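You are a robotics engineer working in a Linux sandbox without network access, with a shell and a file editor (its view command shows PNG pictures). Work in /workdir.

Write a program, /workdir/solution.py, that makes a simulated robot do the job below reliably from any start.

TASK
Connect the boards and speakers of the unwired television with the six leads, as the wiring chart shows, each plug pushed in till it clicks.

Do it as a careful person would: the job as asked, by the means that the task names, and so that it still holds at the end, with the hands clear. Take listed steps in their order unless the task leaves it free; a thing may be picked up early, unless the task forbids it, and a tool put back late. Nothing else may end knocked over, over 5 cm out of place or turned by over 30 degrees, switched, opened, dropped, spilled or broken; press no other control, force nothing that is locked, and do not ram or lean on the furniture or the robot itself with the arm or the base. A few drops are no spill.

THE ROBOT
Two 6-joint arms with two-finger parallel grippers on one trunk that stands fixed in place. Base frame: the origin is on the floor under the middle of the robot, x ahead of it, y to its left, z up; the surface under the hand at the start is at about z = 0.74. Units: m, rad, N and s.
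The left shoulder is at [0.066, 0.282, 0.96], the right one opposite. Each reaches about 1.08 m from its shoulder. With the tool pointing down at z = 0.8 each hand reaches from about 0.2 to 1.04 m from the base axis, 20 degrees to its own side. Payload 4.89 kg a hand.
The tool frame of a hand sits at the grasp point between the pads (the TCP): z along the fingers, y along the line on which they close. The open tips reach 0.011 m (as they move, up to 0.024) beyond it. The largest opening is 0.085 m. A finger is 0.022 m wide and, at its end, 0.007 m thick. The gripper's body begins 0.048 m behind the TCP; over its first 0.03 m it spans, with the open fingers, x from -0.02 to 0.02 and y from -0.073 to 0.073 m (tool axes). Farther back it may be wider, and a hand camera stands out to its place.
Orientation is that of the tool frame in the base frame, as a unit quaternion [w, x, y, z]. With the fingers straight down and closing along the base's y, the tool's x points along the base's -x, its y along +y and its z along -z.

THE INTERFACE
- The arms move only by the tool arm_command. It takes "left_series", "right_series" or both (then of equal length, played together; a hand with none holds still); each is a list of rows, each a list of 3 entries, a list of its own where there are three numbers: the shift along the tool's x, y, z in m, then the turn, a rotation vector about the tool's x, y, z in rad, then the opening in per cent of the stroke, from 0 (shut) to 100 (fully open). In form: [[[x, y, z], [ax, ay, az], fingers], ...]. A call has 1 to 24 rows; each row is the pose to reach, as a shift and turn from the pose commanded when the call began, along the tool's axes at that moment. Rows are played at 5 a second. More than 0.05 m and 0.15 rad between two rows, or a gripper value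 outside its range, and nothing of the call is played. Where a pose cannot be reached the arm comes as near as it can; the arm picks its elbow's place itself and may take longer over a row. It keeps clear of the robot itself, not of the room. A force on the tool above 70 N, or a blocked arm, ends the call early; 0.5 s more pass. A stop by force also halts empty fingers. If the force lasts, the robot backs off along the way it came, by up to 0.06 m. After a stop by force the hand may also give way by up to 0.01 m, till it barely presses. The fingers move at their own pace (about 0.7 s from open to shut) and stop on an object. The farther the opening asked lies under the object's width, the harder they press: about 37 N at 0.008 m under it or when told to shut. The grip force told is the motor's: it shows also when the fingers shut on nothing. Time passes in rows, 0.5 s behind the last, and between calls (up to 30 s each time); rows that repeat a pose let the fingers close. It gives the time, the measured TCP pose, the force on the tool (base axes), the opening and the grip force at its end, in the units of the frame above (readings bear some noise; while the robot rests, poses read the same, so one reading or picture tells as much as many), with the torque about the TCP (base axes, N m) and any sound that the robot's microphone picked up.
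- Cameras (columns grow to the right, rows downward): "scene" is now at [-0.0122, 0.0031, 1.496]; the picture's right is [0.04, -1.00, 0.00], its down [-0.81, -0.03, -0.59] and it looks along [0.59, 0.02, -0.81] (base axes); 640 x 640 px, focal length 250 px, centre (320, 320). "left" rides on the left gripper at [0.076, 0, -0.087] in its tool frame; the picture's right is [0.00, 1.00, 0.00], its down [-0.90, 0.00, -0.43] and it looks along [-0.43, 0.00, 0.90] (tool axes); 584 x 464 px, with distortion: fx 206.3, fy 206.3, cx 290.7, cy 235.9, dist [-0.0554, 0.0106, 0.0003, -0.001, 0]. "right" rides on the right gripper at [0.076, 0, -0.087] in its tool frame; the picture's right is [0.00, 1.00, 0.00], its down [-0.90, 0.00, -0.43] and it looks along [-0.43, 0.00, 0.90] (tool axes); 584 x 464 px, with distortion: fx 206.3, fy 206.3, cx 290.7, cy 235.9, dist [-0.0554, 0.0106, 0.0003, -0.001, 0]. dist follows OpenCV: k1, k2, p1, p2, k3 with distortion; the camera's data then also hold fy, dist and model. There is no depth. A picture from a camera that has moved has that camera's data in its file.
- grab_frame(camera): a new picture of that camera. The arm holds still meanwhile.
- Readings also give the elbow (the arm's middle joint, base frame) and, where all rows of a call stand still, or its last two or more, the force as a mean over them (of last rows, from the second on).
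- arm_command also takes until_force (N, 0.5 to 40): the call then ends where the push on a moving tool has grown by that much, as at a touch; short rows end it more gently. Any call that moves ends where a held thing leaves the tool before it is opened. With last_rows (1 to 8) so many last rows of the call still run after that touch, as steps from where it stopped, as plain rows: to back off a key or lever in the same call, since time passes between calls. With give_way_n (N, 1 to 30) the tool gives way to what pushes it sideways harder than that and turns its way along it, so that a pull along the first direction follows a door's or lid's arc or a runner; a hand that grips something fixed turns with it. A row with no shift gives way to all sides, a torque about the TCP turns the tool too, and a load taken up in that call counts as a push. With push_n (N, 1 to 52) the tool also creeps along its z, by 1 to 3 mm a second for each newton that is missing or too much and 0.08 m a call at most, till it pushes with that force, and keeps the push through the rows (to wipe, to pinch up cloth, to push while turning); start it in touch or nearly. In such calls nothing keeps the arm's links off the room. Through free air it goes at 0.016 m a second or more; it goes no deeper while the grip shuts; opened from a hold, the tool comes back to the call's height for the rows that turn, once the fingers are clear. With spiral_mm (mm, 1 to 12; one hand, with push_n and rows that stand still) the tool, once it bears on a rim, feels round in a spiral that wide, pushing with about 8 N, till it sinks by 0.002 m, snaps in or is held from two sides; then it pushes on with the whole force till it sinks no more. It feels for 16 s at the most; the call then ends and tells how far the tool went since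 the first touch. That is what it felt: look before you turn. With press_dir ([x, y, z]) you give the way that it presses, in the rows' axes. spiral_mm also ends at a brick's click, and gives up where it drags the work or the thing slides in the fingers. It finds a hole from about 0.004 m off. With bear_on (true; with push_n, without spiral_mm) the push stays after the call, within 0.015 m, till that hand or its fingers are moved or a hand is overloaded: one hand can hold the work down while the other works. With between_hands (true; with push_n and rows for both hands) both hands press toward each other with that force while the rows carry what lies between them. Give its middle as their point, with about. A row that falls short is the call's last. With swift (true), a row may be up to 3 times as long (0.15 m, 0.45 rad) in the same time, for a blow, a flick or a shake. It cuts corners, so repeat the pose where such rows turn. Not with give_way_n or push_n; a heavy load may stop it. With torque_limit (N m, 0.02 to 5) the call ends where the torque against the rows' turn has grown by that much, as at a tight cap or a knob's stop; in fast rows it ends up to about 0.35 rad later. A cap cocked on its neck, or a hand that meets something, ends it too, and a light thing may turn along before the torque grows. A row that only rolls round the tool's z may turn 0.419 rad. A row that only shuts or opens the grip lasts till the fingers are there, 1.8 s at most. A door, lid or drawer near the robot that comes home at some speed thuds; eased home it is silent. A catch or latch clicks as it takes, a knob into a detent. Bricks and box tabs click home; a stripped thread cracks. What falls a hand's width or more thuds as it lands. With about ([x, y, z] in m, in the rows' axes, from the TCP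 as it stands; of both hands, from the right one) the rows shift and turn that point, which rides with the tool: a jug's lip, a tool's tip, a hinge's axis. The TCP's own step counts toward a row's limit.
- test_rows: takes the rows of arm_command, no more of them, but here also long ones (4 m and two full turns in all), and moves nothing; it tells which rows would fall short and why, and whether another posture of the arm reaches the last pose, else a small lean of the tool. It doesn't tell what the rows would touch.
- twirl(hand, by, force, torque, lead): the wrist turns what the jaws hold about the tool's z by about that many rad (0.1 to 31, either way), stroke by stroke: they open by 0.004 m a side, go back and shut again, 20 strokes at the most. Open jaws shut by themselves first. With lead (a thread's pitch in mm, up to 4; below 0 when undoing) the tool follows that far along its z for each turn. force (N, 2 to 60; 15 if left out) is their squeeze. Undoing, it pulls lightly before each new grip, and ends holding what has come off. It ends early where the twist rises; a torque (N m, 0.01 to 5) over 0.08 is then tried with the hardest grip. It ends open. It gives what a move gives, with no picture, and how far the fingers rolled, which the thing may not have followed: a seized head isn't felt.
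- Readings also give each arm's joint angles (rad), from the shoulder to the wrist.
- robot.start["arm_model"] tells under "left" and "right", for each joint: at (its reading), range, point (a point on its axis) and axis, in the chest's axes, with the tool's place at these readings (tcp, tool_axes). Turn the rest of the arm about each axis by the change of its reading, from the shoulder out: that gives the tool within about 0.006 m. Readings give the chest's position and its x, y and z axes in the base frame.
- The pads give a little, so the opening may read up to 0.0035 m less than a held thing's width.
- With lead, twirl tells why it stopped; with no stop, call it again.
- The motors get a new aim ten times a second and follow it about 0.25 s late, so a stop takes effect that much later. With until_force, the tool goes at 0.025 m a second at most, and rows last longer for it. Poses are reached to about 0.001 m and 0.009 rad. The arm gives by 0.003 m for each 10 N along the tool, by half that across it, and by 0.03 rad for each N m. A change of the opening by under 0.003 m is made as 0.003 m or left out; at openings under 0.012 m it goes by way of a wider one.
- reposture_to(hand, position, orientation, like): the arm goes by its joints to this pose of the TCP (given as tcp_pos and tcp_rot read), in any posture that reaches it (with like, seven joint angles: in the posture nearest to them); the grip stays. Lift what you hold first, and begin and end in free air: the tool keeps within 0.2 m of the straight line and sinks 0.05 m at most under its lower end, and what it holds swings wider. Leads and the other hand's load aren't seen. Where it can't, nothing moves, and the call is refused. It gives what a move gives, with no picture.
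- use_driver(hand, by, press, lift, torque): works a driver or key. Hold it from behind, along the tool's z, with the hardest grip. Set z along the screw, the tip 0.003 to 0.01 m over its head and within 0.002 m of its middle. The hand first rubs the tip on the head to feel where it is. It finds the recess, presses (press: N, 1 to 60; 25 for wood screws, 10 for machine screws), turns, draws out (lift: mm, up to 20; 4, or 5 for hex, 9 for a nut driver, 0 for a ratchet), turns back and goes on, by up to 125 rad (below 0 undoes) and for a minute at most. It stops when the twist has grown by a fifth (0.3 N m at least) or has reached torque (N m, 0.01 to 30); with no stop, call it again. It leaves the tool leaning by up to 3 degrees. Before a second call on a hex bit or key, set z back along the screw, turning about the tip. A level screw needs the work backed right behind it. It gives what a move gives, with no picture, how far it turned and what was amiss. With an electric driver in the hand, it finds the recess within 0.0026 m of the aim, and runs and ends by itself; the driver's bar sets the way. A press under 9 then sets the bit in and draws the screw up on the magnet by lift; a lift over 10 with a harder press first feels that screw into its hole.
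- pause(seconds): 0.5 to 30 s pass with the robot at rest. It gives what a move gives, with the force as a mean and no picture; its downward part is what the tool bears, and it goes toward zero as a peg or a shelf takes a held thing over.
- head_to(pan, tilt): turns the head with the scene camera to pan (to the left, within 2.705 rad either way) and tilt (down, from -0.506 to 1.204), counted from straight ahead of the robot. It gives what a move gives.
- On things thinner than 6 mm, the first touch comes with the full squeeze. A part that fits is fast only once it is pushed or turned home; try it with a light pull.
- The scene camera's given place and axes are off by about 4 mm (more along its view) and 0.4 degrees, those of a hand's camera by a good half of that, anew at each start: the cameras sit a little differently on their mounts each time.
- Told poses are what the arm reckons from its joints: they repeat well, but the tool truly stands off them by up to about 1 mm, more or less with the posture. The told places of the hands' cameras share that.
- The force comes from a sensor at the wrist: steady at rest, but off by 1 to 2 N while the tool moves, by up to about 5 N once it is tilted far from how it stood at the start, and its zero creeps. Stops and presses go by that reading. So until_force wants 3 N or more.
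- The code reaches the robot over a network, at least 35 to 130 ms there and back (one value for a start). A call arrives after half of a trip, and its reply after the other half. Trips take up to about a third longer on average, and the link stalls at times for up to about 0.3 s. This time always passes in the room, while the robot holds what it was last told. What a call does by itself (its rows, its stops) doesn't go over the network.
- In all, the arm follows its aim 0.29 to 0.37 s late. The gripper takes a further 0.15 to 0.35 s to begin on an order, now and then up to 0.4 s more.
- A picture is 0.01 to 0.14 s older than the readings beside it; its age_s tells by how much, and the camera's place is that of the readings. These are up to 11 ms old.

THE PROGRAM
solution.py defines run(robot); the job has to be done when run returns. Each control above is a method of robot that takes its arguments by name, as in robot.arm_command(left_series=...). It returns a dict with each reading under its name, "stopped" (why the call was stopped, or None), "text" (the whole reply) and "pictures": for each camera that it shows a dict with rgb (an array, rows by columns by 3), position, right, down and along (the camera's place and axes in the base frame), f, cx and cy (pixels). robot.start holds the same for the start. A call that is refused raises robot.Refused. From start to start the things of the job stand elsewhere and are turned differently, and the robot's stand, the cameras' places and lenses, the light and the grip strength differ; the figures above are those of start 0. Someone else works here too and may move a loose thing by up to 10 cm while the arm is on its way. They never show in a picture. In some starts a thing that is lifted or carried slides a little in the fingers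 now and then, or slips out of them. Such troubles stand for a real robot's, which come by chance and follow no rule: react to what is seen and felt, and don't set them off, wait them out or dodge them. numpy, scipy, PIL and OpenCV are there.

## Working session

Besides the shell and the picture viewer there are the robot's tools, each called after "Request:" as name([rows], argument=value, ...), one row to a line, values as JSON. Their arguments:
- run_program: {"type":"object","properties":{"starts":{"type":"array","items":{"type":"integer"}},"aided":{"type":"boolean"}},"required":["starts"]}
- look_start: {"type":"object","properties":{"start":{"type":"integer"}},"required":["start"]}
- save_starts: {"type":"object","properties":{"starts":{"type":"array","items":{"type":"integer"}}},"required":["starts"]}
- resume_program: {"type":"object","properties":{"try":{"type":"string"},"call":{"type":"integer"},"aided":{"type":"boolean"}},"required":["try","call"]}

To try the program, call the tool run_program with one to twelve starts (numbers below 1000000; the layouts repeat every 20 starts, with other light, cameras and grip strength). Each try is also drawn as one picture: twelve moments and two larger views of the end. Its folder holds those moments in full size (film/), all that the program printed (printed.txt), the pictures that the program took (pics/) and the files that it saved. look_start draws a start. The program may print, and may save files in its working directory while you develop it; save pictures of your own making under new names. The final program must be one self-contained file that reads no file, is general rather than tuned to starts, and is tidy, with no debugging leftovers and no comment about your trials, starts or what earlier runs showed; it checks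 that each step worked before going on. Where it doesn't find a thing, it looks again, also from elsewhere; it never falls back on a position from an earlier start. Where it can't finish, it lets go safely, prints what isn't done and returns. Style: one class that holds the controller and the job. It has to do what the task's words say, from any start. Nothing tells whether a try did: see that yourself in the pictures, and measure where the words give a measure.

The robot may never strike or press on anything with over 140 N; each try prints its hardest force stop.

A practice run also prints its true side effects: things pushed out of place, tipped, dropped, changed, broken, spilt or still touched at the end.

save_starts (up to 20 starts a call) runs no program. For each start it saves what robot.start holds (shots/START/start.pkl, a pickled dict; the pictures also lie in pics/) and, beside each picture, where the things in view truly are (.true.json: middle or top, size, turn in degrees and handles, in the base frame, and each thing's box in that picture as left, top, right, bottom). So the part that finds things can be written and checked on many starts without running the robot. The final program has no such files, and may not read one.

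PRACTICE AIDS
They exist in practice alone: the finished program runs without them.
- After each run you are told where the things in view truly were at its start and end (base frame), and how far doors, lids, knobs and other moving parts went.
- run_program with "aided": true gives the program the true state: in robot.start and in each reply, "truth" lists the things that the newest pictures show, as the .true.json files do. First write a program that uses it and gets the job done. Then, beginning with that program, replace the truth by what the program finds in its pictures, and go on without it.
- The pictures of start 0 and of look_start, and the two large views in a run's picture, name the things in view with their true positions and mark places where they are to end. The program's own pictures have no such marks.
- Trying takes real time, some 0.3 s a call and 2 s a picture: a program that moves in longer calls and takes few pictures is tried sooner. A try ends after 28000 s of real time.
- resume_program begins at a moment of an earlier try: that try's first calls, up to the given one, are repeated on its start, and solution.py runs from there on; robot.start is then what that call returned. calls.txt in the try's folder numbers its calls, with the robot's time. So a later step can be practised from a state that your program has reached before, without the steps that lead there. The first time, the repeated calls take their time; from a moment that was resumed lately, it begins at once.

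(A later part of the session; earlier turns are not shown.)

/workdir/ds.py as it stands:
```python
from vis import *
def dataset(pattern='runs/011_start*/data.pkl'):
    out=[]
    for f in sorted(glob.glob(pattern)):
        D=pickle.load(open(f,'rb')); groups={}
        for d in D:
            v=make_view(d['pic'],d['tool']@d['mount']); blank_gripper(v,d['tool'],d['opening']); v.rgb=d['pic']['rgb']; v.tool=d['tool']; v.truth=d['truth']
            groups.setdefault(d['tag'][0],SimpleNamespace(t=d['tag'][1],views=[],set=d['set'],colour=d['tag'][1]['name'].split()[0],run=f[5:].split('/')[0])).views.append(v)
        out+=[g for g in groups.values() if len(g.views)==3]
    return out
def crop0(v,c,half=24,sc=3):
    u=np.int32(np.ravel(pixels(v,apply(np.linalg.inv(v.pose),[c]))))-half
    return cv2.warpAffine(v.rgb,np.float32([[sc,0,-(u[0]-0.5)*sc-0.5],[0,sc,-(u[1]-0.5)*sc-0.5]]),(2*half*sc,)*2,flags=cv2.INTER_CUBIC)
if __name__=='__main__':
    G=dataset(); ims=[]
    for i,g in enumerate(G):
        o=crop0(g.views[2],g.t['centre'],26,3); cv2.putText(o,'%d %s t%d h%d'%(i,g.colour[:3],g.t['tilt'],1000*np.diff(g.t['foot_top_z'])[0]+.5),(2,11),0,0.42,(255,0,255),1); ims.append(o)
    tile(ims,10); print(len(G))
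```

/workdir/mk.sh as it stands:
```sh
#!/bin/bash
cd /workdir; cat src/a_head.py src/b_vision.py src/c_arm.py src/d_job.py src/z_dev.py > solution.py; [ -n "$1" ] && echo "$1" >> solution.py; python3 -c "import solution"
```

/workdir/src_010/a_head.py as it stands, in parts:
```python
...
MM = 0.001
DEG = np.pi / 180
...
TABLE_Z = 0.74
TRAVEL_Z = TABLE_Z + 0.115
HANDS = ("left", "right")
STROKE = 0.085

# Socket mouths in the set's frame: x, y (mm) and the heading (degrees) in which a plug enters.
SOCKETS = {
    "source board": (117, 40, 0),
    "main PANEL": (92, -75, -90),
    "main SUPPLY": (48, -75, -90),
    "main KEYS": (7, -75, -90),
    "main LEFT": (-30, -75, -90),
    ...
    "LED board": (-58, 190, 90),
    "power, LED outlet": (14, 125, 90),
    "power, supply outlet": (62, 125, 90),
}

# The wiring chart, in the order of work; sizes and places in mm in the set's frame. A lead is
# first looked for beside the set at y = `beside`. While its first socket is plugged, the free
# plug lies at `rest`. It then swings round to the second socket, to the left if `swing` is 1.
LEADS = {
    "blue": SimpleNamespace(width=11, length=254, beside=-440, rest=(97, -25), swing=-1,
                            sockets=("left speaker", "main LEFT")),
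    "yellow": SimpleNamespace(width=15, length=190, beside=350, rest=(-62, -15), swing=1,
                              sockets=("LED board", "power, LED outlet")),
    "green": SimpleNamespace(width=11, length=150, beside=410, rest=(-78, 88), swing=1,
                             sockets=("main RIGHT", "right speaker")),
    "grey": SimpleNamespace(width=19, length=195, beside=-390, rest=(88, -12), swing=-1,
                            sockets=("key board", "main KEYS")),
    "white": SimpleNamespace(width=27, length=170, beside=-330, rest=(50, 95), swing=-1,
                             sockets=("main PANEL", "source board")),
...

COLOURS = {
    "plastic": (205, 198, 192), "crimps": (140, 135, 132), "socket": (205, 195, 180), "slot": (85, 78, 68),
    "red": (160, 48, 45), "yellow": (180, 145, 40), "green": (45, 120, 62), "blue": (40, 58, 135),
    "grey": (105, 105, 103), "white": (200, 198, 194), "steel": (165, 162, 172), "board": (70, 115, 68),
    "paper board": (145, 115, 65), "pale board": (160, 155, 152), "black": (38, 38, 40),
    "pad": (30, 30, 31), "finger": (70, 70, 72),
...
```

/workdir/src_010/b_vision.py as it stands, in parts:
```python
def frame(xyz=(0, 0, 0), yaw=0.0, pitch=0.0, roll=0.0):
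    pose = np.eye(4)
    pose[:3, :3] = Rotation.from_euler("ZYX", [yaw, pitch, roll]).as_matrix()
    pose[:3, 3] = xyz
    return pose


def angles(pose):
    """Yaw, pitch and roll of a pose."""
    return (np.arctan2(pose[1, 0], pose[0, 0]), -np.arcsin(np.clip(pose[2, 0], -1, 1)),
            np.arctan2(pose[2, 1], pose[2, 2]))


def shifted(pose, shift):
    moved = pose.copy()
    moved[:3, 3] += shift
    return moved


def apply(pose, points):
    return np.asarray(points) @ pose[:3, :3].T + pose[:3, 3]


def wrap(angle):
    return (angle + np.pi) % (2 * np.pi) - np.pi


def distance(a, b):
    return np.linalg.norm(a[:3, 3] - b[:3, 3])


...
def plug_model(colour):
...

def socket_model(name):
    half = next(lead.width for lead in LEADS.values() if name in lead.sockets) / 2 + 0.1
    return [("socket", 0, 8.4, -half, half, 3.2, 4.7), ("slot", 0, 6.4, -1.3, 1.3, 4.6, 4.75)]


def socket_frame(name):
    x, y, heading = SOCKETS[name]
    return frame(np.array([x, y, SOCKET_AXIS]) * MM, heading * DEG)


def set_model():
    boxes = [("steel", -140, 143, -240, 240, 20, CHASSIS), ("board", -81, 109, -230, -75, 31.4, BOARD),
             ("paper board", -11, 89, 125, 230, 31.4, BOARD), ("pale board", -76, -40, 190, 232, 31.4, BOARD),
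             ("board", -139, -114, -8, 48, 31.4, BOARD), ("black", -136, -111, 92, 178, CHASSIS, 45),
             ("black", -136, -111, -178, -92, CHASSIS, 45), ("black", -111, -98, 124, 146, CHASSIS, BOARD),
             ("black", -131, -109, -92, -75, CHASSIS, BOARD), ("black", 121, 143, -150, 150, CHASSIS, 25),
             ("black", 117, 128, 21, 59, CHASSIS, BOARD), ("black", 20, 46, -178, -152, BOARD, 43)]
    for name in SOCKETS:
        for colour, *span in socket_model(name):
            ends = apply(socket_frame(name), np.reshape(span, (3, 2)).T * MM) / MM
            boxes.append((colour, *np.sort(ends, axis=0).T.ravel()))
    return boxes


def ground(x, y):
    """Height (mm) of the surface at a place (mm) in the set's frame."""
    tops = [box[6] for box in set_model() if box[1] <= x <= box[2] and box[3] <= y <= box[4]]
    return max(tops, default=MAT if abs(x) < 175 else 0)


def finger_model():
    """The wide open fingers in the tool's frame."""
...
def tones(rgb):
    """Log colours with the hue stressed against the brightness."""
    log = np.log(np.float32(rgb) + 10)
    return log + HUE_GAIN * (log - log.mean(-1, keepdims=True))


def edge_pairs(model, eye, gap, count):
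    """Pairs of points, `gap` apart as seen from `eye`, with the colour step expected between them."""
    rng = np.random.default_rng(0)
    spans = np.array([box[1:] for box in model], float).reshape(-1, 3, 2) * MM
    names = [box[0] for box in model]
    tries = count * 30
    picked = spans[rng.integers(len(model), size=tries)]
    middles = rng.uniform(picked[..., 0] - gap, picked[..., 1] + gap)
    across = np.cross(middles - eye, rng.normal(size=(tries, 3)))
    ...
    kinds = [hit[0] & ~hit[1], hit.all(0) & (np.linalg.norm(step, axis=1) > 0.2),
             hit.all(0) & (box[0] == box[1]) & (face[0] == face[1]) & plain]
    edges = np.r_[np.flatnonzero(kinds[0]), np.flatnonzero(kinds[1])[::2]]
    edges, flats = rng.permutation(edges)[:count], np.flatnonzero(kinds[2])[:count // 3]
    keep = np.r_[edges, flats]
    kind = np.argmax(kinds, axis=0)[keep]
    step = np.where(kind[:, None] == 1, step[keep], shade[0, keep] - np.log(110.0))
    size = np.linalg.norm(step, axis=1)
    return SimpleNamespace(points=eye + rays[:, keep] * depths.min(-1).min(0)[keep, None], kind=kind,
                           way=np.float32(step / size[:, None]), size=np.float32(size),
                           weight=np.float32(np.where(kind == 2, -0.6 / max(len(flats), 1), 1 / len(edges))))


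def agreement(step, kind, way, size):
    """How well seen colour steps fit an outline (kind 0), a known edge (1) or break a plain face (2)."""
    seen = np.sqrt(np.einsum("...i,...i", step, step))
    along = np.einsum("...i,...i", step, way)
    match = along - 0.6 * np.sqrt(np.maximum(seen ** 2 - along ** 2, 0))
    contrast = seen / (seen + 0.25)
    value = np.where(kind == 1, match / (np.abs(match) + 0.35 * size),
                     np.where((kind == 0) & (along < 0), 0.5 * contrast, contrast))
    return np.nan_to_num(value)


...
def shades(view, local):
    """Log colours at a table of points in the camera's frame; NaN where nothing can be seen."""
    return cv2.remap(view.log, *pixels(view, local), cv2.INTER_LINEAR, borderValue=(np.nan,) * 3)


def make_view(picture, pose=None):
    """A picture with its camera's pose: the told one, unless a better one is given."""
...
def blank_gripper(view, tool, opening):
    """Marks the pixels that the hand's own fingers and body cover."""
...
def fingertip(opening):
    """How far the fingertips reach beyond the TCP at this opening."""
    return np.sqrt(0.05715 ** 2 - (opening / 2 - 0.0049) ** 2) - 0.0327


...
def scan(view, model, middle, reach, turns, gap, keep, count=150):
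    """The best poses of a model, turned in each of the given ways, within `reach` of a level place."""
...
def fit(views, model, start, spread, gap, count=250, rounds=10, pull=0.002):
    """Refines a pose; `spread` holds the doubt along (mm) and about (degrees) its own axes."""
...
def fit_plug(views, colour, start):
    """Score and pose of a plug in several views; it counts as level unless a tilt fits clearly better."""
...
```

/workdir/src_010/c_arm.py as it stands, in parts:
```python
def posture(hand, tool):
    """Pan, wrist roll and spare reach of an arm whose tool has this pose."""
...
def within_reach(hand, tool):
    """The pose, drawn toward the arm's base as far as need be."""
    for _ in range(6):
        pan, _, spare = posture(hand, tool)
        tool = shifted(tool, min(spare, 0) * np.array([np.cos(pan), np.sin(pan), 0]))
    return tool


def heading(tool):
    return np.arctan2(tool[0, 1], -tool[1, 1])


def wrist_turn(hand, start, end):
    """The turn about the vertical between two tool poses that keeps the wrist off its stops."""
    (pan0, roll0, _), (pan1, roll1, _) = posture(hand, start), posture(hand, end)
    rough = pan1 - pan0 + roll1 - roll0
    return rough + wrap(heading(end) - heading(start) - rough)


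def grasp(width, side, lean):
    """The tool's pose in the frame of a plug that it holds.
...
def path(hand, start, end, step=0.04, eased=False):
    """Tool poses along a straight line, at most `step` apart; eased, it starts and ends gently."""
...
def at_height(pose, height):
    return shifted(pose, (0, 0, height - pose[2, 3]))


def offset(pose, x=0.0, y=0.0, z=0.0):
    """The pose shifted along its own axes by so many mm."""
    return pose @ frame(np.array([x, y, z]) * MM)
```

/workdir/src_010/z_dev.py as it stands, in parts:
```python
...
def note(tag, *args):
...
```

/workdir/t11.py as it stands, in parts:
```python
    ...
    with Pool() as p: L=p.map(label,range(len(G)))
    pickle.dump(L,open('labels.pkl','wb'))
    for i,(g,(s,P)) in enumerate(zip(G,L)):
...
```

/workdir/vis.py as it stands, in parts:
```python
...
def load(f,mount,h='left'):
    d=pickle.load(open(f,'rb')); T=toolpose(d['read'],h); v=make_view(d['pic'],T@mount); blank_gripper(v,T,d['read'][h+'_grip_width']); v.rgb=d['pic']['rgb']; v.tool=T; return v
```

```bash
cd /workdir; cat > t13.py <<'E'
from ds import *
import inspect
G=dataset(); L=pickle.load(open('labels.pkl','rb')); R=pickle.load(open('neg.pkl','rb'))
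src=open('src/b_vision.py').read(); src=src[src.index('def edge_pairs'):src.index('def agreement')]
exec(src.replace('kind=kind,','kind=kind,box=box[:,keep],'))
def feats(views,colour,P):
    m=plug_model(colour); F=[]; C=[]
    for v in views:
        rel=np.linalg.inv(v.pose)@P; p=edge_pairs(m,np.linalg.inv(rel)[:3,3],1.8*MM,600)
        a,b=shades(v,apply(rel,p.points)); val=agreement(a-b,p.kind,p.way,p.size); k,b0,b1=p.kind,*p.box
        y=p.points[0,:,1]
        groups=[(k==0)&(b0==0),(k==0)&(b0==1),(k==0)&(b0==2),(k==0)&(b0==4),(k==1)&((b0==2)|(b1==2))&(b0!=4)&(b1!=4),(k==1)&((b0==3)|(b1==3)),(k==1)&((b0==4)|(b1==4)),k==2]
        F.append([val[g].mean() if g.any() else 0 for g in groups])
        h=LEADS[colour].width/2-2.5; ys=np.linspace(-h,h,9)
        pts=np.array([[(-1.2,y,4.5) for y in ys],[(-9.3,y,4.5) for y in ys],[(-12.1,y,4.5) for y in ys],[(x,0,0) for x in np.linspace(-25,-19,9)],[(-5,y*(h-1.5)/h,4.5) for y in ys]])*MM
        s=np.nanmedian(shades(v,apply(rel,pts)),axis=1); w=np.maximum(s[0],s[1]); C.append(np.r_[s[2]-w,s[3]-w,(s[4]-w).mean()])
    return np.mean(F,0),np.nanmean(C,0)
if __name__=='__main__':
    np.set_printoptions(precision=2,suppress=True,linewidth=200,formatter={'float':lambda x:'%4.0f'%(100*x)})
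    print('body nose bandO cabO band crimp cabE flat | band rgb, cable rgb, crimp')
    rows=[(g.colour,i,s,*feats(g.views[:2],g.colour,P)) for i,(g,(s,P)) in enumerate(zip(G,L)) if s>0.2]
    for c in LEADS:
        r=[x for x in rows if x[0]==c]; F=np.array([x[3] for x in r]); C=np.array([x[4] for x in r])
        print(c,len(r)); print('  min',F.min(0),C.min(0)); print('  med',np.median(F,0),np.median(C,0)); print('  max',F.max(0),C.max(0))
    R.sort(key=lambda r:-r[3])
    for r in R[1:28]: print('%2d %-6s %.2f'%(r[0],r[1],r[3]),*feats(G[r[0]].views[:2],r[1],r[4]),r[5][0],r[5][1][:5])
    print({c:tones(COLOURS[c])-tones(COLOURS['plastic']) for c in LEADS})
E
python3 t13.py 2>&1 | grep -v Warn
```

```text
body nose bandO cabO band crimp cabE flat | band rgb, cable rgb, crimp
blue 7
  min [  31   15   41   60   26    0   11   29] [-161 -117  -52 -171 -112    6  -35]
  med [  74   74   54   63   37   29   33   37] [ -90  -80    1 -154 -101   22  -11]
  max [  81   76   61   69   46   57   38   43] [ -42  -37   14 -118  -73   52   -1]
yellow 12
  min [  40   21   67   53   27   -2   10   33] [  18   -5 -178  -20  -29 -230  -33]
  med [  73   72   74   72   39   38   23   36] [  27   -0 -140   35    3 -202  -18]
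  max [  82   80   79   78   46   56   43   40] [  35    4 -107   48   10  -33   -1]
green 2
  min [  37   34   58   63   33   33   28   32] [-143  -13  -99 -146  -18  -96  -25]
  med [  59   57   59   64   40   43   37   34] [-123   -5  -90 -141   -7  -95  -20]
  max [  80   81   60   66   48   53   47   36] [-103    3  -80 -136    4  -94  -14]
grey 11
  min [  49   34   42   29   29   -6   51   24] [ -54  -58  -65  -67  -66  -74  -29]
  med [  75   75   66   59   44   39   57   32] [ -51  -52  -57  -59  -62  -66  -17]
  max [  82   80   77   64   56   52   64   34] [ -35  -39  -42  -49  -53  -56    0]
white 11
  min [  29   23   22   24    0   12    0   16] [  -7   -8   -7  -16  -18  -18  -25]
  med [  72   73   71   69    0   37    0   19] [  -5   -6   -5  -10   -9  -10  -18]
  max [  81   81   82   71    0   50    0   28] [   0   -0   -1    0   -2   -2   -5]
red 10
  min [  58   51   65   67   32    8   26   30] [  20 -142 -160   44 -159 -172  -32]
  med [  73   74   69   69   44   37   38   37] [  30 -121 -131   53 -151 -160  -14]
  max [  79   81   74   74   54   56   50   40] [  53  -87  -92   66 -133 -153   -3]
14 white  0.37 [  63   64   47   63    0   51    0   41] [  23 -114 -125   52 -145 -147  -27] 1 red l
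30 white  0.34 [  66   73   41   61    0   53    0   42] [  17 -115 -121   44 -138 -164  -31] 3 red l
14 grey   0.33 [  60   68   57   63   32   47   43   40] [  24 -119 -133   52 -149 -154  -29] 1 red l
54 grey   0.31 [  45   62   57   68   -1   38   44   20] [  -6   -6   -5  -10   -9   -9  -21] 4 white
17 grey   0.31 [  64   59   57   66   22   35   54   37] [  22 -111 -119   52 -151 -153  -16] 4 red l
15 grey   0.30 [  60   65   55   69   31   27   52   37] [  29 -119 -130   50 -144 -150  -14] 1 red l
 6 green  0.29 [  68   25   56   41   21   69  -37   42] [ -66  -80  -97  -20  -18  -10  -80] 45 grey 
54 grey   0.28 [  51   53   61   28    2   48   70   20] [  -6   -6   -6 -120 -116 -105  -24] 6 white
24 white  0.27 [  46   49   42   42    0   41    0   38] [  44 -127 -143   29 -121 -127  -17] 2 red l
21 blue   0.26 [  77   80   45   51    0   52    9   38] [-143    6 -101 -159  -54 -138  -27] 3 green
 0 grey   0.26 [  35   48   56   65    0   33   35   21] [  -4   -5   -5   -4   -8   -9  -18] 3 white
50 grey   0.26 [  64   64   61   31    1   34   73   22] [  -6   -6   -5 -119 -111  -98  -17] 5 white
 3 green  0.25 [  60   33   41   54   26   54   -8   40] [ -87  -52 -110  -83  -43  -88  -41] 60 blue 
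 9 green  0.25 [  62   56   39   48   17   44   26   37] [ -60  -67  -73 -127 -123 -111  -34] 4 grey 
 9 white  0.25 [  56   53   49   28    0   39    0   34] [ -58  -65  -71 -126 -121 -107  -33] 4 grey 
22 grey   0.25 [  43   54   44   65  -10    6   40   15] [  -0   -0   -1    0   -1   -7   -6] 2 white
 9 green  0.25 [  68   66   35   48   16   36   23   36] [ -58  -64  -72 -129 -125 -112  -34] 4 grey 
 1 white  0.24 [  34   12   63   21    0   49    0   31] [   6    1   -1 -104  -40  -65  -87] 28 white
38 blue   0.24 [  63   61   39   46    5   44    4   35] [ -53  -56  -59 -159  -92 -159  -28] 6 grey 
41 grey   0.24 [  61   67   56   68   29    4   49   34] [  23 -105 -113   52 -143 -150   -7] 2 red l
22 white  0.24 [  29    4   63   18    0   48    0   29] [  -5   -7   -9 -106 -102  -94  -91] 47 white
25 grey   0.24 [  37   66   45   60    7   38   46   24] [  -3   -6   -7   -5   -6   -8  -21] 2 white
32 white  0.24 [  28    8   29   50    0   43    0   33] [  48   28   26   51   29   26  -48] 35 red l
11 white  0.24 [  39   65   35   63    0   28    0   40] [ -93  -20  -87  -22   -4   -7  -76] 29 white
11 grey   0.23 [  50   36   43   67   -5   40   39   25] [  -6   -6   -5  -11   -8   -8  -24] 2 white
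 1 grey   0.23 [  55   59   56   34  -11   33   67   22] [  -3   -6   -7 -154  -93 -113  -18] 6 white
 7 white  0.23 [  41   35   52   24    0   42    0   34] [   1    2    2  -36  -31  -17  -43] 63 grey 
{'blue': array([-219, -134,   63], dtype=float32), 'yellow': array([  60,   17, -258], dtype=float32), 'green': array([-198,   26, -115], dtype=float32), 'grey': array([ -66,  -58,  -55], dtype=float32), 'white': array([  -5,    1,    3], dtype=float32), 'red': array([  82, -179, -185], dtype=float32)}
```

```bash
cd /workdir; python3 - <<'E'
import re
a=open('src/a_head.py').read()
old=a[a.index('# The wiring chart, in'):a.index('COLOURS = {')]
new='''# The wiring chart, in the order of work; sizes and places in mm in the set's frame. A lead is
# first looked for beside the set at y = `beside`. While its first socket is plugged, the free
# plug lies at `rest`.
LEADS = {
    "blue": SimpleNamespace(width=11, length=254, beside=-440, rest=(97, -25), sockets=("left speaker", "main LEFT")),
    "yellow": SimpleNamespace(width=15, length=190, beside=350, rest=(-62, -15), sockets=("LED board", "LED outlet")),
    "green": SimpleNamespace(width=11, length=150, beside=410, rest=(-78, 88), sockets=("main RIGHT", "right speaker")),
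    "grey": SimpleNamespace(width=19, length=195, beside=-390, rest=(88, -12), sockets=("key board", "main KEYS")),
    "white": SimpleNamespace(width=27, length=170, beside=-330, rest=(50, 95), sockets=("main PANEL", "source board")),
    "red": SimpleNamespace(width=23, length=216, beside=290, rest=(68, -112), sockets=("supply outlet", "main SUPPLY")),
}

'''
a=a.replace(old,new).replace('"power, LED outlet"','"LED outlet"').replace('"power, supply outlet"','"supply outlet"')
a=a.replace('''STROKE = 0.085
''','''STROKE = 0.085
HANG = 0.085  # How far behind a held plug the other one hangs.
NOSE_ON_ROOF = 7.3 * MM  # How far over the socket's axis a plug is while its nose presses on the roof.
CHART_X, STAGE_X = 150, -265  # Behind the set stands the chart; before it the table is free (set's frame, mm).
TRIES, ROUNDS = 9, 3
''')
open('src/a_head.py','w').write(a)

b=open('src/b_vision.py').read()
old=b[b.index('def socket_model'):b.index('def socket_frame')]
new='''def socket_model(name, gap=None):
    """A socket; with a gap (mm), also its plug, that far short of home."""
    colour = next(colour for colour, lead in LEADS.items() if name in lead.sockets)
    half = LEADS[colour].width / 2 + 0.1
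    boxes = [("socket", 0, 8.4, -half, half, 3.2, 4.7), ("slot", 0, 6.4, -1.3, 1.3, 4.6, 4.75)]
    if gap is not None:
        boxes += [(shade, back - gap, front - gap, *span) for shade, back, front, *span in plug_model(colour)]
    return boxes


'''
b=b.replace(old,new)
b+='''

def worn_colour(views, width, pose):
    """The lead whose colour the band and the cable of a plug show, if any."""
    across = np.linspace(2.5 - width / 2, width / 2 - 2.5, 9)
    lines = [[(x, y, 4.5) for y in across] for x in (-1.2, -9.3, -12.1)] + [[(x, 0, 0) for x in np.linspace(-24, -18, 9)]]
    seen = [np.median(shades(view, apply(np.linalg.inv(view.pose) @ pose, np.array(lines) * MM)), axis=1) for view in views]
    steps = [tone[2:] - tone[:2].max(0) for tone in seen if np.isfinite(tone).all()]
    if not steps:
        return None
    steps, misses = np.mean(steps, axis=0), {}
    for colour in LEADS:
        full = tones(COLOURS[colour]) - tones(COLOURS["plastic"])
        shares = np.clip(steps @ full / (full @ full), 0.7 if colour == "grey" else 0.4, 1.2)
        misses[colour] = np.average(np.linalg.norm(steps - np.outer(shares, full), axis=1), weights=(2, 1))
    return min(misses, key=misses.get) if min(misses.values()) < 0.5 else None
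'''
open('src/b_vision.py','w').write(b)
E
cat > t14.py <<'E'
from ds import *
G=dataset(); L=pickle.load(open('labels.pkl','rb')); R=pickle.load(open('neg.pkl','rb'))
bad=[(i,g.colour,k,worn_colour(vs,LEADS[g.colour].width,P)) for i,(g,(s,P)) in enumerate(zip(G,L)) if s>0.2 for k,vs in (('0',g.views[:1]),('01',g.views[:2]),('012',g.views))]
print([b for b in bad if b[1]!=b[3]],len(bad))
print([(r[0],r[1],round(r[3],2),r[5]) for r in sorted(R,key=lambda r:-r[3]) if worn_colour(G[r[0]].views[:2],LEADS[r[1]].width,r[4])==r[1]][:12])
n=0
for f in sorted(glob.glob('runs/01[0]_start*/n*.pkl')):
    tag,name,views,found,S,hand,mount=pickle.load(open(f,'rb'))
    if tag not in('candidates','plug'): continue
    vs=[]
    for d in views:
        v=SimpleNamespace(**d); v.log=tones(cv2.GaussianBlur(np.float32(d['rgb']),(0,0),0.5)); blank_gripper(v,d['tool'],d['opening']); vs.append(v)
    w=worn_colour(vs,LEADS[name].width,found[0][1]); n+=1
    if w!=name: print(f,tag,name,w,'%.2f'%found[0][0])
print(n)
E
python3 t14.py
```

```text
[(3, 'blue', '0', None), (42, 'blue', '0', 'grey'), (42, 'blue', '01', None), (42, 'blue', '012', None)] 159
[(24, 'red', 0.41, (1, 'red lead plug')), (1, 'white', 0.24, (28, 'white lead plug')), (7, 'white', 0.23, (63, 'grey lead plug')), (52, 'white', 0.23, (16, 'grey lead plug')), (49, 'white', 0.2, (12, 'yellow lead plug')), (18, 'white', 0.19, (16, 'grey lead plug')), (27, 'white', 0.19, (11, 'yellow lead plug')), (31, 'white', 0.19, (15, 'grey lead plug')), (54, 'white', 0.18, (21, 'white lead plug')), (6, 'white', 0.18, (43, 'grey lead plug')), (24, 'white', 0.17, (14, 'red lead plug')), (36, 'white', 0.17, (17, 'grey lead plug'))]
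runs/010_start0/n004.pkl candidates blue None 0.43
runs/010_start0/n008.pkl plug blue None 0.41
runs/010_start11/n008.pkl plug blue None 0.41
runs/010_start15/n008.pkl plug blue None 0.33
runs/010_start15/n112.pkl candidates grey white 0.22
runs/010_start15/n113.pkl plug grey white 0.22
runs/010_start15/n116.pkl plug grey white 0.22
runs/010_start18/n008.pkl plug blue None 0.42
runs/010_start7/n008.pkl plug blue None 0.30
227
```

```bash
cd /workdir; python3 - <<'E'
b=open('src/b_vision.py').read()
old=b[b.index('    steps, misses = np.mean'):]
new='''    steps, choices = np.mean(steps, axis=0), []
    for colour in LEADS:
        full = tones(COLOURS[colour]) - tones(COLOURS["plastic"])
        shares = np.clip(steps @ full / (full @ full), 0.7 if colour == "grey" else 0.4, 1.2)
        miss = np.average(np.linalg.norm(steps - np.outer(shares, full), axis=1), weights=(2, 1))
        choices.append((miss, colour if miss < 0.25 + 0.25 * np.linalg.norm(full) else ""))
    return min(choices)[1]
'''
b=b.replace(old,new).replace('''    if not steps:
        return None''','''    if not steps:
        return ""''')
open('src/b_vision.py','w').write(b)
E
python3 t14.py
```

```text
[(42, 'blue', '0', 'grey'), (42, 'blue', '01', ''), (42, 'blue', '012', 'grey')] 159
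[(24, 'red', 0.41, (1, 'red lead plug')), (7, 'white', 0.23, (63, 'grey lead plug')), (52, 'white', 0.23, (16, 'grey lead plug')), (49, 'white', 0.2, (12, 'yellow lead plug')), (18, 'white', 0.19, (16, 'grey lead plug')), (27, 'white', 0.19, (11, 'yellow lead plug')), (31, 'white', 0.19, (15, 'grey lead plug')), (54, 'white', 0.18, (21, 'white lead plug')), (24, 'white', 0.17, (14, 'red lead plug')), (36, 'white', 0.17, (17, 'grey lead plug')), (1, 'white', 0.17, (14, 'white lead plug')), (48, 'white', 0.16, (12, 'grey lead plug'))]
runs/010_start15/n112.pkl candidates grey white 0.22
runs/010_start15/n113.pkl plug grey white 0.22
runs/010_start15/n116.pkl plug grey white 0.22
runs/010_start15/n151.pkl plug white  0.49
runs/010_start18/n152.pkl plug white  0.54
runs/010_start7/n155.pkl plug white  0.47
227
```

```bash
cd /workdir; sed -i 's/miss < 0.25 + 0.25 \*/miss < 0.35 + 0.22 */' src/b_vision.py; python3 - <<'E'
b=open('src/b_vision.py').read()
old=b[b.index('def set_model'):b.index('def ground')]
new=old.replace('def set_model():','def set_model(home=()):\n    """The television, with plugs in the sockets named."""').replace('in socket_model(name):','in socket_model(name, 0 if name in home else None):')
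b=b.replace(old,new)
open('src/b_vision.py','w').write(b)
c=open('src/c_arm.py').read()
c+='''

def bend(anchor, plug, socket):
    """The turn that takes a plug to its socket without looping a cable whose other end is at `anchor`."""
    out, (dx, dy) = angles(anchor)[0] + np.pi, (socket - anchor)[:2, 3]
    chord = np.arctan2(dy, dx)
    half = (wrap(chord - out) + wrap(angles(socket)[0] - chord)) / 2
    return half - wrap(angles(plug)[0] - out - half)
'''
open('src/c_arm.py','w').write(c)
E
cat > src/d_job.py <<'E'


class Wiring:
    """Controller and job. One hand works at a time; a step that fails raises RuntimeError."""

    def __init__(self, robot):
        self.robot = robot
        self.state = robot.start
        self.random = np.random.default_rng(0)
        self.hand = HANDS[0]
        self.aim = {hand: self.tool(hand) for hand in HANDS}
        self.opening = dict.fromkeys(HANDS, STROKE)
        self.mount = {}  # The pose of each hand's camera in its tool's frame.
        self.set, self.set_known = None, False
        self.held = None  # The pose of the held plug in the tool's frame.
        self.refuge = None  # Where the held plug is put down if it cannot go on.
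        self.home, self.home_in_doubt = set(), False
        self.likely = {colour: [] for colour in LEADS}  # Places where loose plugs are expected.
        self.spurned = []  # Poses at which a plug could not be gripped.

    # Moving

    def call(self, control, **arguments):
        """Uses a control of the robot and listens for a plug coming out."""
        reply = getattr(self.robot, control)(**arguments)
        self.home_in_doubt |= heard(reply, "pop")
        return reply

    def tool(self, hand=None):
        """The measured pose of a tool."""
        hand = hand or self.hand
        w, *xyz = self.state[hand + "_tcp_rot"]
        pose = frame(self.state[hand + "_tcp_pos"])
        pose[:3, :3] = Rotation.from_quat([*xyz, w]).as_matrix()
        return pose

    def width(self):
        return self.state[self.hand + "_grip_width"] / MM

    def play(self, poses, **options):
        """Plays tool poses as rows and tells why they were stopped, if they were."""
        hand = self.hand
        for first in range(0, len(poses), 22):
            part = poses[first:first + 22]
            rows = [[step[:3, 3].tolist(), Rotation.from_matrix(step[:3, :3]).as_rotvec().tolist(),
                     100 * self.opening[hand] / STROKE] for step in np.linalg.inv(self.aim[hand]) @ part]
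            self.state = self.call("arm_command", **{hand + "_series": rows}, **options)
            self.aim[hand] = self.tool() if self.state["stopped"] else part[-1]
            if self.state["stopped"]:
                return self.state["stopped"]
        return None

    def move(self, *goals, step=0.04, eased=False):
        """Goes through free air by way of these tool poses and comes to rest at the last."""
        poses = [self.aim[self.hand]]
        for goal in goals:
            poses += path(self.hand, poses[-1], goal, step, eased)
        stopped = self.play(poses[1:] + poses[-1:] * 2)
        if stopped:
            raise RuntimeError(stopped)
        tool = self.tool()
        self.aim[self.hand] = tool if distance(tool, poses[-1]) > 0.004 else shifted(
            poses[-1], (tool - poses[-1])[:3, 3] / 2)

    def travel(self, goal):
        here = self.aim[self.hand]
        level = max(here[2, 3], goal[2, 3], TRAVEL_Z)
        self.move(at_height(here, level), at_height(goal, level), goal)

    def feel(self, goal, force=3, step=0.4 * MM):
        """Creeps toward a pose and tells whether something was met on the way."""
        return bool(self.play(path(self.hand, self.aim[self.hand], goal, step), until_force=force))

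    def grip(self, opening):
        self.opening[self.hand] = opening
        self.play([self.aim[self.hand]])

    def carrying(self, plug):
        """The tool pose that brings the held plug to this pose."""
        return plug @ np.linalg.inv(self.held)

    def park(self):
        self.travel(at_height(self.aim[self.hand], max(TABLE_Z + 0.25, self.aim[self.hand][2, 3])))
        self.opening[self.hand] = STROKE
        self.travel(frame((0.45, 0.62 if self.hand == "left" else -0.62, TABLE_Z + 0.28), np.pi, roll=np.pi))

    def use(self, hand):
        if hand != self.hand:
            self.park()
            self.hand = hand

    # Places

    def spot(self, x, y):
        """Where the middle of a plug would lie at this place (mm) in the set's frame."""
        return apply(self.set, np.array([x, y, ground(x, y) + 4.5]) * MM)

    def place(self, pose):
        return tuple((np.linalg.inv(self.set) @ pose)[:2, 3] / MM)

    def lying(self, pose):
        """The pose of a plug that lies level on whatever is under this one."""
        return frame(self.spot(*self.place(pose)), angles(pose)[0])

    def socket(self, name):
        return self.set @ socket_frame(name)

    # Seeing

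    def picture(self, camera):
        return self.call("grab_frame", camera=camera)["pictures"][camera]

    def look(self):
        view = make_view(self.picture(self.hand), self.tool() @ self.mount[self.hand])
        blank_gripper(view, self.tool(), self.width() * MM)
        return view

    def look_over(self, point, height=0.18):
        """A view from above a point, or from as near to that as an arm reaches, clear of the chart."""
        spare = {hand: posture(hand, frame(point, roll=np.pi))[2] for hand in HANDS}
        if spare[self.hand] < min(-0.04, max(spare.values()) - 0.03):
            self.use(max(spare, key=spare.get))
        here, choices = self.aim[self.hand], []
        for yaw in heading(here) + np.arange(0, 360, 20) * DEG:
            above = frame(point + (0, 0, height), yaw, roll=np.pi) @ frame(-self.mount[self.hand][:3, 3])
            beyond = max(self.place(above)[0] + 30 - CHART_X, 0) if self.set_known else 0
            tool = within_reach(self.hand, shifted(above, (-beyond * MM, 0, 0)))
            if abs(posture(self.hand, tool)[1]) < 2.75:
                choices.append((abs(wrist_turn(self.hand, here, tool)) + 25 * distance(tool, above), tool))
        self.travel(min(choices, key=lambda choice: choice[0])[1])
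        return self.look()

    def calibrate(self):
        """Parks the hand and finds its camera's place from two pictures of the open fingers."""
        picture = self.robot.start["pictures"][self.hand]
        told = np.linalg.inv(self.aim[self.hand]) @ make_view(picture).pose
        told[:3, :3] = Rotation.from_matrix(told[:3, :3]).as_matrix()
        self.park()
        views = [make_view(shot, told) for shot in (picture, self.picture(self.hand))]
        pose = fit(views, finger_model(), np.eye(4), (1.8, 1.8, 1.8, 0, 0, 0), 2.5 * MM, count=600)[1]
        score, pose = fit(views, finger_model(), pose, (0.5, 0.5, 0.5, 0, 0, 0), 1 * MM, count=1000)
        note("mount", score, pose[:3, 3] / MM)
        self.mount[self.hand] = np.linalg.inv(pose) @ told

    def find_set(self):
        """Finds the television roughly with the head and then exactly with a hand's camera."""
        model, turns = set_model(self.home), [frame(yaw=yaw * DEG) for yaw in range(-24, 25, 4)]
        for pan, tilt in ((0.12, 0.8), (0.4, 0.7), (-0.2, 0.9)):
            self.park()
            self.call("head_to", pan=pan, tilt=tilt)
            view = make_view(self.picture("scene"))
            for rough, pose in scan(view, model, np.array([0.72, 0.1, TABLE_Z]), 0.35, turns, 16 * MM, 2, count=400):
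                views = [self.look_over(apply(pose, (-0.03, y, 0)), 0.3) for y in (-0.07, 0.07)]
                pose = fit(views, model, pose, (10, 10, 0, 0, 0, 3), 10 * MM, count=600)[1]
                score, pose = fit(views, model, pose, (2, 2, 0, 0, 0, 0.7), 4 * MM, count=900)
                sockets = [max(fit([view], socket_model(name, 0 if name in self.home else None), pose @ socket_frame(name),
                                   (1.5, 1.5, 0, 0, 0, 0), 2.5 * MM, count=100, rounds=5)[0] for view in views)
                           for name in SOCKETS]
                note("set", rough, score, pose, np.array(sockets))
                if np.median(sockets) > 0.18:
                    self.set, self.set_known = pose, True
                    return
        raise RuntimeError("the television was not found")

    def suspects(self, colour, view, middle):
        """Poses around a point at which a view seems to show a loose plug of this colour, the best first."""
        model, turns = plug_model(colour), [frame(yaw=yaw * DEG) for yaw in range(0, 360, 12)]
        found = [fit([view], model, pose, (1, 1, 0, 0, 0, 6), 2.2 * MM) for dx in (-0.035, 0.035) for dy in (-0.035, 0.035)
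                 for _, pose in scan(view, model, middle + (dx, dy, 0), 0.038, turns, 2.5 * MM, 3)]
        taken, poses = [self.socket(name) for name in self.home] + self.spurned, []
        note("candidates", colour, [view], sorted(found, key=lambda entry: -entry[0])[:4])
        for score, pose in sorted(found, key=lambda entry: -entry[0]):
            if (score > 0.14 and self.place(pose)[0] < CHART_X and worn_colour([view], LEADS[colour].width, pose) == colour
                    and not any(overlap(view, pose, other) for other in taken + poses)):
                poses.append(pose)
        return poses[:2]

    def examine(self, colour, first, pose):
        """Looks at a suspect from other sides; if it is a plug of this colour, gives its pose and the views."""
        aside = self.tool()[:3, 1] * 0.04
        aside *= 1 if aside @ (pose - first.pose)[:3, 3] > 0 else -1
        views = [first, self.look_over(pose[:3, 3] + aside, 0.17)]
        ray, rise = (first.pose - pose)[:3, 3], (self.lying(pose) - pose)[2, 3]
        pose = max((fit(views, plug_model(colour), shifted(pose, ray * (rise + up * MM) / ray[2]), (1, 1, 2, 0, 0, 4),
                        2.5 * MM, count=120, rounds=5) for up in range(-14, 29, 7)), key=lambda entry: entry[0])[1]
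        score, pose = fit_plug(views, colour, pose)
        if 0.14 < score < 0.25:
            views.append(self.look_over(pose[:3, 3] + np.cross(aside, (0, 0, 1)), 0.16))
            score, pose = fit_plug(views, colour, pose)
        note("plug", colour, views, [(score, pose)])
        return (pose, views) if score > 0.19 and worn_colour(views, LEADS[colour].width, pose) == colour else None

    def find_plug(self, colour):
        """Searches for a loose plug, first where it is likely to be and then all round."""
        lead = LEADS[colour]
        anchors = [SOCKETS[name][:2] for name in lead.sockets if name in self.home]
        places = self.likely[colour][:3] + (anchors or [(-lead.length / 2 - 15, lead.beside)])
        around = [(x, y) for x in range(-420, 91, 125) for y in range(-625, 626, 125)
                  if all(np.hypot(x - ax, y - ay) < lead.length + 90 for ax, ay in anchors)]
        for place in places + sorted(around, key=lambda place: np.hypot(*np.subtract(place, places[0]))):
            middle = self.spot(*place) + (*self.random.uniform(-0.008, 0.008, 2), 0)
            view = self.look_over(middle)
            for pose in self.suspects(colour, view, middle):
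                found = self.examine(colour, view, pose)
                if found:
                    self.likely[colour].insert(0, self.place(found[0]))
                    return found
        self.spurned = []
        raise RuntimeError(f"no loose {colour} plug was found")

    def is_seated(self, name):
        """Whether a socket is seen with its plug fully home; None if it cannot be made out."""
        socket, views = self.socket(name), []
        for aside in (-25, 25):
            views.append(self.look_over(offset(socket, -10, aside)[:3, 3], 0.15))
            scores = [fit(views, socket_model(name, gap), socket, (2.5, 2.5, 1, 0, 0, 0), 2.2 * MM)[0]
                      for gap in (0, 3.5, 7, 11)]
            note("seated", name, views, [(scores[0], socket)], np.array(scores))
            if scores[0] == max(scores) > 0.2:
                return True
        return scores[0] == max(scores) > 0.16

    def inspect(self):
        """Looks at every plug that was pushed home, and strikes off those that are not."""
        self.home_in_doubt = False
        for colour, lead in LEADS.items():
            for name in lead.sockets:
                if name in self.home and not self.is_seated(name):
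                    self.home.remove(name)
                    self.likely[colour].insert(0, SOCKETS[name][:2])

    # Handling

    def choose_grasp(self, colour, plug, goal, turn=None):
        """The handiest hand and grasp that reach both poses of the plug, with this turn between them."""
        choices = []
        for hand in HANDS:
            for side in (1, -1):
                for lean in side * np.arange(-15, 46, 5):
                    hold = grasp(LEADS[colour].width, side, lean * DEG)
                    tools = [plug @ hold, goal @ hold]
                    postures = [posture(hand, shifted(tool, (0, 0, 0.02))) for tool in tools]
                    if all(abs(roll) < 2.96 and spare > 0.002 for _, roll, spare in postures) and (
                            turn is None or abs(wrist_turn(hand, *tools) - turn) < np.pi):
                        stretch = max(0, 0.02 - min(spare for *_, spare in postures))
                        choices.append((abs(lean) + 4 * (side < 0) + 6 * (hand != self.hand) + 600 * stretch,
                                        hand, hold, side, lean))
        return min(choices, key=lambda choice: choice[0], default=None)

    def choose_stage(self, colour, plug, socket):
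        """Where to lay a lead before the set so that another grasp can bring its plug to the socket."""
        choices = []
        for way in (-1, 1):
            for y in (-100, 0, 100):
                stage = self.set @ frame(np.array([STAGE_X, y + way * LEADS[colour].length / 2, 4.5]) * MM, way * np.pi / 2)
                legs = [self.choose_grasp(colour, plug, stage), self.choose_grasp(colour, stage, socket)]
                if all(legs):
                    choices.append((legs[0][0] + legs[1][0], stage, legs[0]))
        return min(choices, key=lambda choice: choice[0], default=(0, None, None))[1:]

    def take(self, colour, plug, views, hand, hold):
        """Grips a loose plug by its sides and lifts it, first drawing it out of any socket."""
        width = LEADS[colour].width * MM
        self.spurned.append(plug)
        self.use(hand)
        self.opening[hand] = wide = width + 0.009
        self.travel(shifted(plug @ hold, (0, 0, 0.024)))
        view = self.look()
        score = fit([view], plug_model(colour), plug, (1.5, 1.5, 0, 0, 0, 3), 2.2 * MM)[0]
        note("before", colour, [view], [(score, plug)])
        if score < 0.11:
            raise RuntimeError(f"the {colour} plug is no longer there")
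        score, plug = fit_plug(views + [view], colour, plug)
        note("plug", colour, views + [view], [(score, plug)])
        tool, growth = plug @ hold, fingertip(width) - fingertip(wide)
        self.move(offset(tool, z=-18), step=0.02)
        if (self.feel(offset(tool, z=-3), force=4, step=1.5 * MM)
                or self.feel(shifted(tool, (0, 0, -growth - 2 * MM)))):
            rise = self.tool()[2, 3] + growth * abs(tool[2, 2]) + 0.5 * MM - tool[2, 3]
            note("touch", rise / MM)
            if rise > 5 * MM:
                raise RuntimeError(f"something is in the fingers' way at the {colour} plug")
            tool = shifted(tool, (0, 0, rise))
        self.move(tool, step=0.003)
        self.held, self.refuge = np.linalg.inv(hold), self.lying(plug)
        self.grip(0)
        self.check_grip(colour)
        self.spurned = []
        if any(distance(plug, self.socket(name)) < 0.009 for name in SOCKETS):
            self.refuge = self.lying(offset(plug, -32))
            tool = shifted(tool, -0.012 * plug[:3, 0])
            self.move(tool, step=0.004)
        self.move(shifted(tool, (0, 0, 0.03) - 0.004 * plug[:3, 0]), step=0.008)

    def check_grip(self, colour):
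        note("width", self.width())
        if abs(self.width() - LEADS[colour].width) > 1.3:
            raise RuntimeError(f"the fingers do not hold the {colour} plug")

    def lay_lead(self, colour, rest, end):
        """Lifts the whole lead, sets the hanging plug down at `rest` and draws the held one to `end`."""
        length = (LEADS[colour].length + 20) * MM
        plug = self.tool() @ self.held
        plug = frame(plug[:3, 3], angles(plug)[0])
        high = TABLE_Z + 0.075 + length
        drop = np.sqrt(length ** 2 - HANG ** 2) * 0.95
        for share, up in ((0.1, 0.45), (0.45, 0.8), (1, 1)):
            tool = self.carrying(plug @ frame((share * (HANG - length), 0, up * drop - 0.03)))
            self.move(shifted(tool, (min(CHART_X - 30 - self.place(tool)[0], 0) * MM, 0, 0)), step=0.02)
        self.move(at_height(self.aim[self.hand], high + 0.02), step=0.02)
        way = (end[:3, 3] - rest)[:2]
        foot = frame(rest, np.arctan2(way[1], way[0]))
        self.move(self.carrying(at_height(foot @ frame((HANG, 0, 0)), high)), step=0.035, eased=True)
        note("hang", colour)
        for ahead, up in ((0, 1), (0.3, 0.87), (0.6, 0.66), (0.85, 0.42)):
            self.move(self.carrying(foot @ frame((HANG + (np.linalg.norm(way) - HANG) * ahead, 0, drop * up))), step=0.012)
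        self.move(self.carrying(end), step=0.012)

    def sighting_pose(self, name, other_end):
        """Where to hold a plug so that the camera sees its socket past the fingers."""
        socket = self.socket(name)
        if self.held[0, 0] > 0:
            return offset(socket, -14 - 12 * max(self.held[2, 0], 0), 0, 28)
        side = np.sign(apply(np.linalg.inv(socket), other_end)[1])
        return offset(socket, 8, side * (self.width() + 10), 35)

    def sight_socket(self, colour, name):
        """Measures the held plug and its socket in one view, and gives the socket's pose."""
        self.check_grip(colour)
        view, model = self.look(), plug_model(colour)
        own = [SimpleNamespace(**{**vars(view), "pose": self.mount[self.hand]})]
        held = fit(own, model, self.held, (2, 0.5, 0, 0, 0, 0), 2.2 * MM)[1]
        score, held = fit(own, model, held, (0.5, 0.3, 0, 0, 0, 0), 1.5 * MM)
        note("held", colour, own, [(score, held)], np.linalg.inv(self.held) @ held)
        self.held = held
        socket = fit([view], socket_model(name), self.socket(name), (2.5, 2.5, 0, 0, 0, 0), 2.5 * MM)[1]
        score, socket = fit([view], socket_model(name), socket, (0.6, 0.6, 0, 0, 0, 0), 1.5 * MM)
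        note("socket", name, [view], [(score, socket)], np.linalg.inv(self.socket(name)) @ socket)
        if score < 0.19:
            self.set_known = False
            raise RuntimeError(f"the {name} socket is not where it was")
        self.set = shifted(self.set, (socket - self.socket(name))[:3, 3])
        return socket

    def plug_in(self, colour, name):
        """Lines the held plug up, taking its height from a touch on the socket's roof, and pushes it home."""
        socket = self.sight_socket(colour, name)
        self.move(at_height(self.carrying(offset(socket, -2.8)), self.aim[self.hand][2, 3]),
                  self.carrying(offset(socket, -2.8, 0, 12)), step=0.008)
        if not self.feel(self.carrying(offset(socket, -2.8, 0, 3.5))):
            raise RuntimeError(f"the {colour} plug missed the roof of the {name} socket")
        note("roof", np.linalg.inv(socket) @ self.tool() @ self.held)
        socket = at_height(socket, (self.tool() @ self.held)[2, 3] - NOSE_ON_ROOF)
        self.move(*(self.carrying(offset(socket, x, 0, z)) for x, z in ((-3, 9.5), (-12, 9.5), (-12, 0), (-9, 0))), step=0.004)
        depth = 0
        for beyond, step in ((4.5, 5), (8, 20)):
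            self.play(path(self.hand, self.aim[self.hand], self.carrying(offset(socket, depth + beyond)), step * MM))
            clicked = heard(self.state, "snap")
            depth = (np.linalg.inv(socket) @ self.tool() @ self.held)[0, 3] / MM
            note("push", beyond, (np.linalg.inv(socket) @ self.tool() @ self.held)[:3, 3] / MM, -np.array(self.state[self.hand + "_force"]) @ socket[:3, :3], clicked)
            self.play([self.carrying(offset(socket, depth if clicked else depth - 2))] * 2)
            if clicked or heard(self.state, "snap"):
                self.home.add(name)
                self.set = shifted(self.set, max(depth - 1, 0) * MM * socket[:3, 0])
                return self.release(colour)
        self.move(self.carrying(offset(socket, depth - 12)), step=2 * MM)
        self.set_known = False
        raise RuntimeError(f"the {colour} plug did not click into the {name} socket")

    def release(self, colour):
        self.held = None
        self.grip((max(self.width(), LEADS[colour].width) + 7) * MM)
        clear = offset(self.aim[self.hand], z=-15)
        self.move(clear, at_height(clear, max(clear[2, 3], TRAVEL_Z)), step=0.012)

    def put_down(self, colour):
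        """Sets the held plug down at its refuge, by touch, and lets go."""
        try:
            if self.width() > 1.5:
                goal, here = self.carrying(self.refuge), self.aim[self.hand]
                if distance(goal, here) > 0.008:
                    level = max(here[2, 3], goal[2, 3] + 0.035)
                    self.move(at_height(here, level), at_height(goal, level), shifted(goal, (0, 0, 0.035)), step=0.012)
                self.feel(shifted(goal, (0, 0, -3 * MM)), step=1.2 * MM)
        finally:
            self.likely[colour].insert(0, self.place(self.tool() @ self.held))
            self.release(colour)

    # The job

    def first_plug(self, colour):
        """Brings a lead to the set and plugs one end in; if no grasp reaches that far, lays it nearer."""
        lead = LEADS[colour]
        name, rest = lead.sockets[0], self.spot(*lead.rest)
        plug, views = self.find_plug(colour)
        socket, stage = self.socket(name), None
        before = self.lying(offset(socket, -32))
        turn = wrap(angles(socket)[0] - angles(plug)[0])
        laid = distance(plug, before) < 0.025 and abs(turn) < 1
        choice = self.choose_grasp(colour, plug, socket, turn if laid else None)
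        if choice is None:
            stage, choice = self.choose_stage(colour, plug, socket)
        if choice is None:
            self.spurned.append(plug)
            raise RuntimeError(f"the {colour} plug is out of reach")
        note("grasp", choice[1], *choice[3:], stage is not None)
        self.take(colour, plug, views, *choice[1:3])
        if stage is not None:
            self.refuge = stage
            self.lay_lead(colour, offset(stage, -lead.length)[:3, 3], offset(stage, z=35))
            return self.put_down(colour)
        self.refuge, self.likely[colour] = before, [lead.rest]
        if laid:
            self.approach(name, rest)
        else:
            self.lay_lead(colour, rest, self.sighting_pose(name, rest))
        self.plug_in(colour, name)

    def second_plug(self, colour):
        """Swings the free plug of a lead round to its socket and plugs it in."""
        name, other = sorted(LEADS[colour].sockets, key=self.home.__contains__)
        plug, views = self.find_plug(colour)
        socket, anchor = self.socket(name), self.socket(other)
        choice = self.choose_grasp(colour, plug, socket, bend(anchor, plug, socket))
        if choice is None:
            raise RuntimeError(f"the {colour} plug is out of reach")
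        note("grasp", choice[1], *choice[3:], False)
        self.take(colour, plug, views, *choice[1:3])
        self.approach(name, anchor[:3, 3])
        self.plug_in(colour, name)

    def approach(self, name, other_end):
        tool = self.carrying(self.sighting_pose(name, other_end))
        self.move(shifted(tool, (0, 0, 0.015)), tool, step=0.012)

    def attempt(self, step, *arguments):
        """Runs a step and tells whether it went through."""
        try:
            step(*arguments)
            return True
        except (RuntimeError, self.robot.Refused) as trouble:
            print("Trouble:", trouble)
            return False

    def advance(self, colour):
        """Takes the next step that this lead needs."""
        if not self.set_known:
            self.find_set()
        if self.home_in_doubt:
            self.inspect()
        plugged = self.home.intersection(LEADS[colour].sockets)
        if len(plugged) < 2:
            (self.second_plug if plugged else self.first_plug)(colour)

    def connect(self, colour):
        """Plugs in both ends of a lead; if the second end keeps failing, starts over with the first."""
        failures = 0
        for _ in range(TRIES):
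            plugged = self.home.intersection(LEADS[colour].sockets)
            if len(plugged) == 2:
                return
            if plugged and failures >= 3:
                self.home -= plugged
                self.likely[colour], failures = [SOCKETS[name][:2] for name in plugged], 0
            failures = 0 if self.attempt(self.advance, colour) else failures + 1
            if self.held is not None:
                self.attempt(self.put_down, colour)

    def run(self):
        for self.hand in reversed(HANDS):
            self.calibrate()
        for _ in range(ROUNDS):
            for colour in LEADS:
                self.connect(colour)
            if self.set_known and self.attempt(self.inspect) and len(self.home) == len(SOCKETS):
                break
        self.attempt(self.park)
        missing = [name for name in SOCKETS if name not in self.home]
        print("Not plugged in: " + ", ".join(missing) if missing else "All twelve plugs are home.")


def run(robot):
    Wiring(robot).run()
E
cat >> src/b_vision.py <<'E'


def overlap(view, plug, other):
    """Whether two plugs, pointing the same way, cover each other in a view."""
    first, second = ((offset(pose, -6) - view.pose)[:3, 3] for pose in (plug, other))
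    apart = np.linalg.norm(np.cross(first, second)) / np.linalg.norm(second)
    return apart < 0.008 and plug[:3, 0] @ other[:3, 0] > 0.7
E
cat >> src/c_arm.py <<'E'


def heard(reply, sound):
    return any(sound in line for line in reply.get("text", "").splitlines() if line.startswith("heard"))
E
grep -h "heard" runs/*/printed.txt | sort | uniq -c | sort -rn | cut -c1-200 | head
```

```text
     16    ! None ['heard: thud']
     12    ! None ['heard: thud, thud']
      2    ! None ['heard: pop']
      1 13 64.0 [0.7077, 0.2445, 0.7992] [0.004, 0.708, 0.706, -0.004] F[1.6, -9.4, -0.5] T[-0.16, -0.07, -0.05] w0.0228 f37 ['heard: snap']
      1    ! stopped in row 3 (right hand): the force on the tool changed by as much as was asked; the commanded pose now lies on the row's line, as far along as the tool got ['heard: pop']
```

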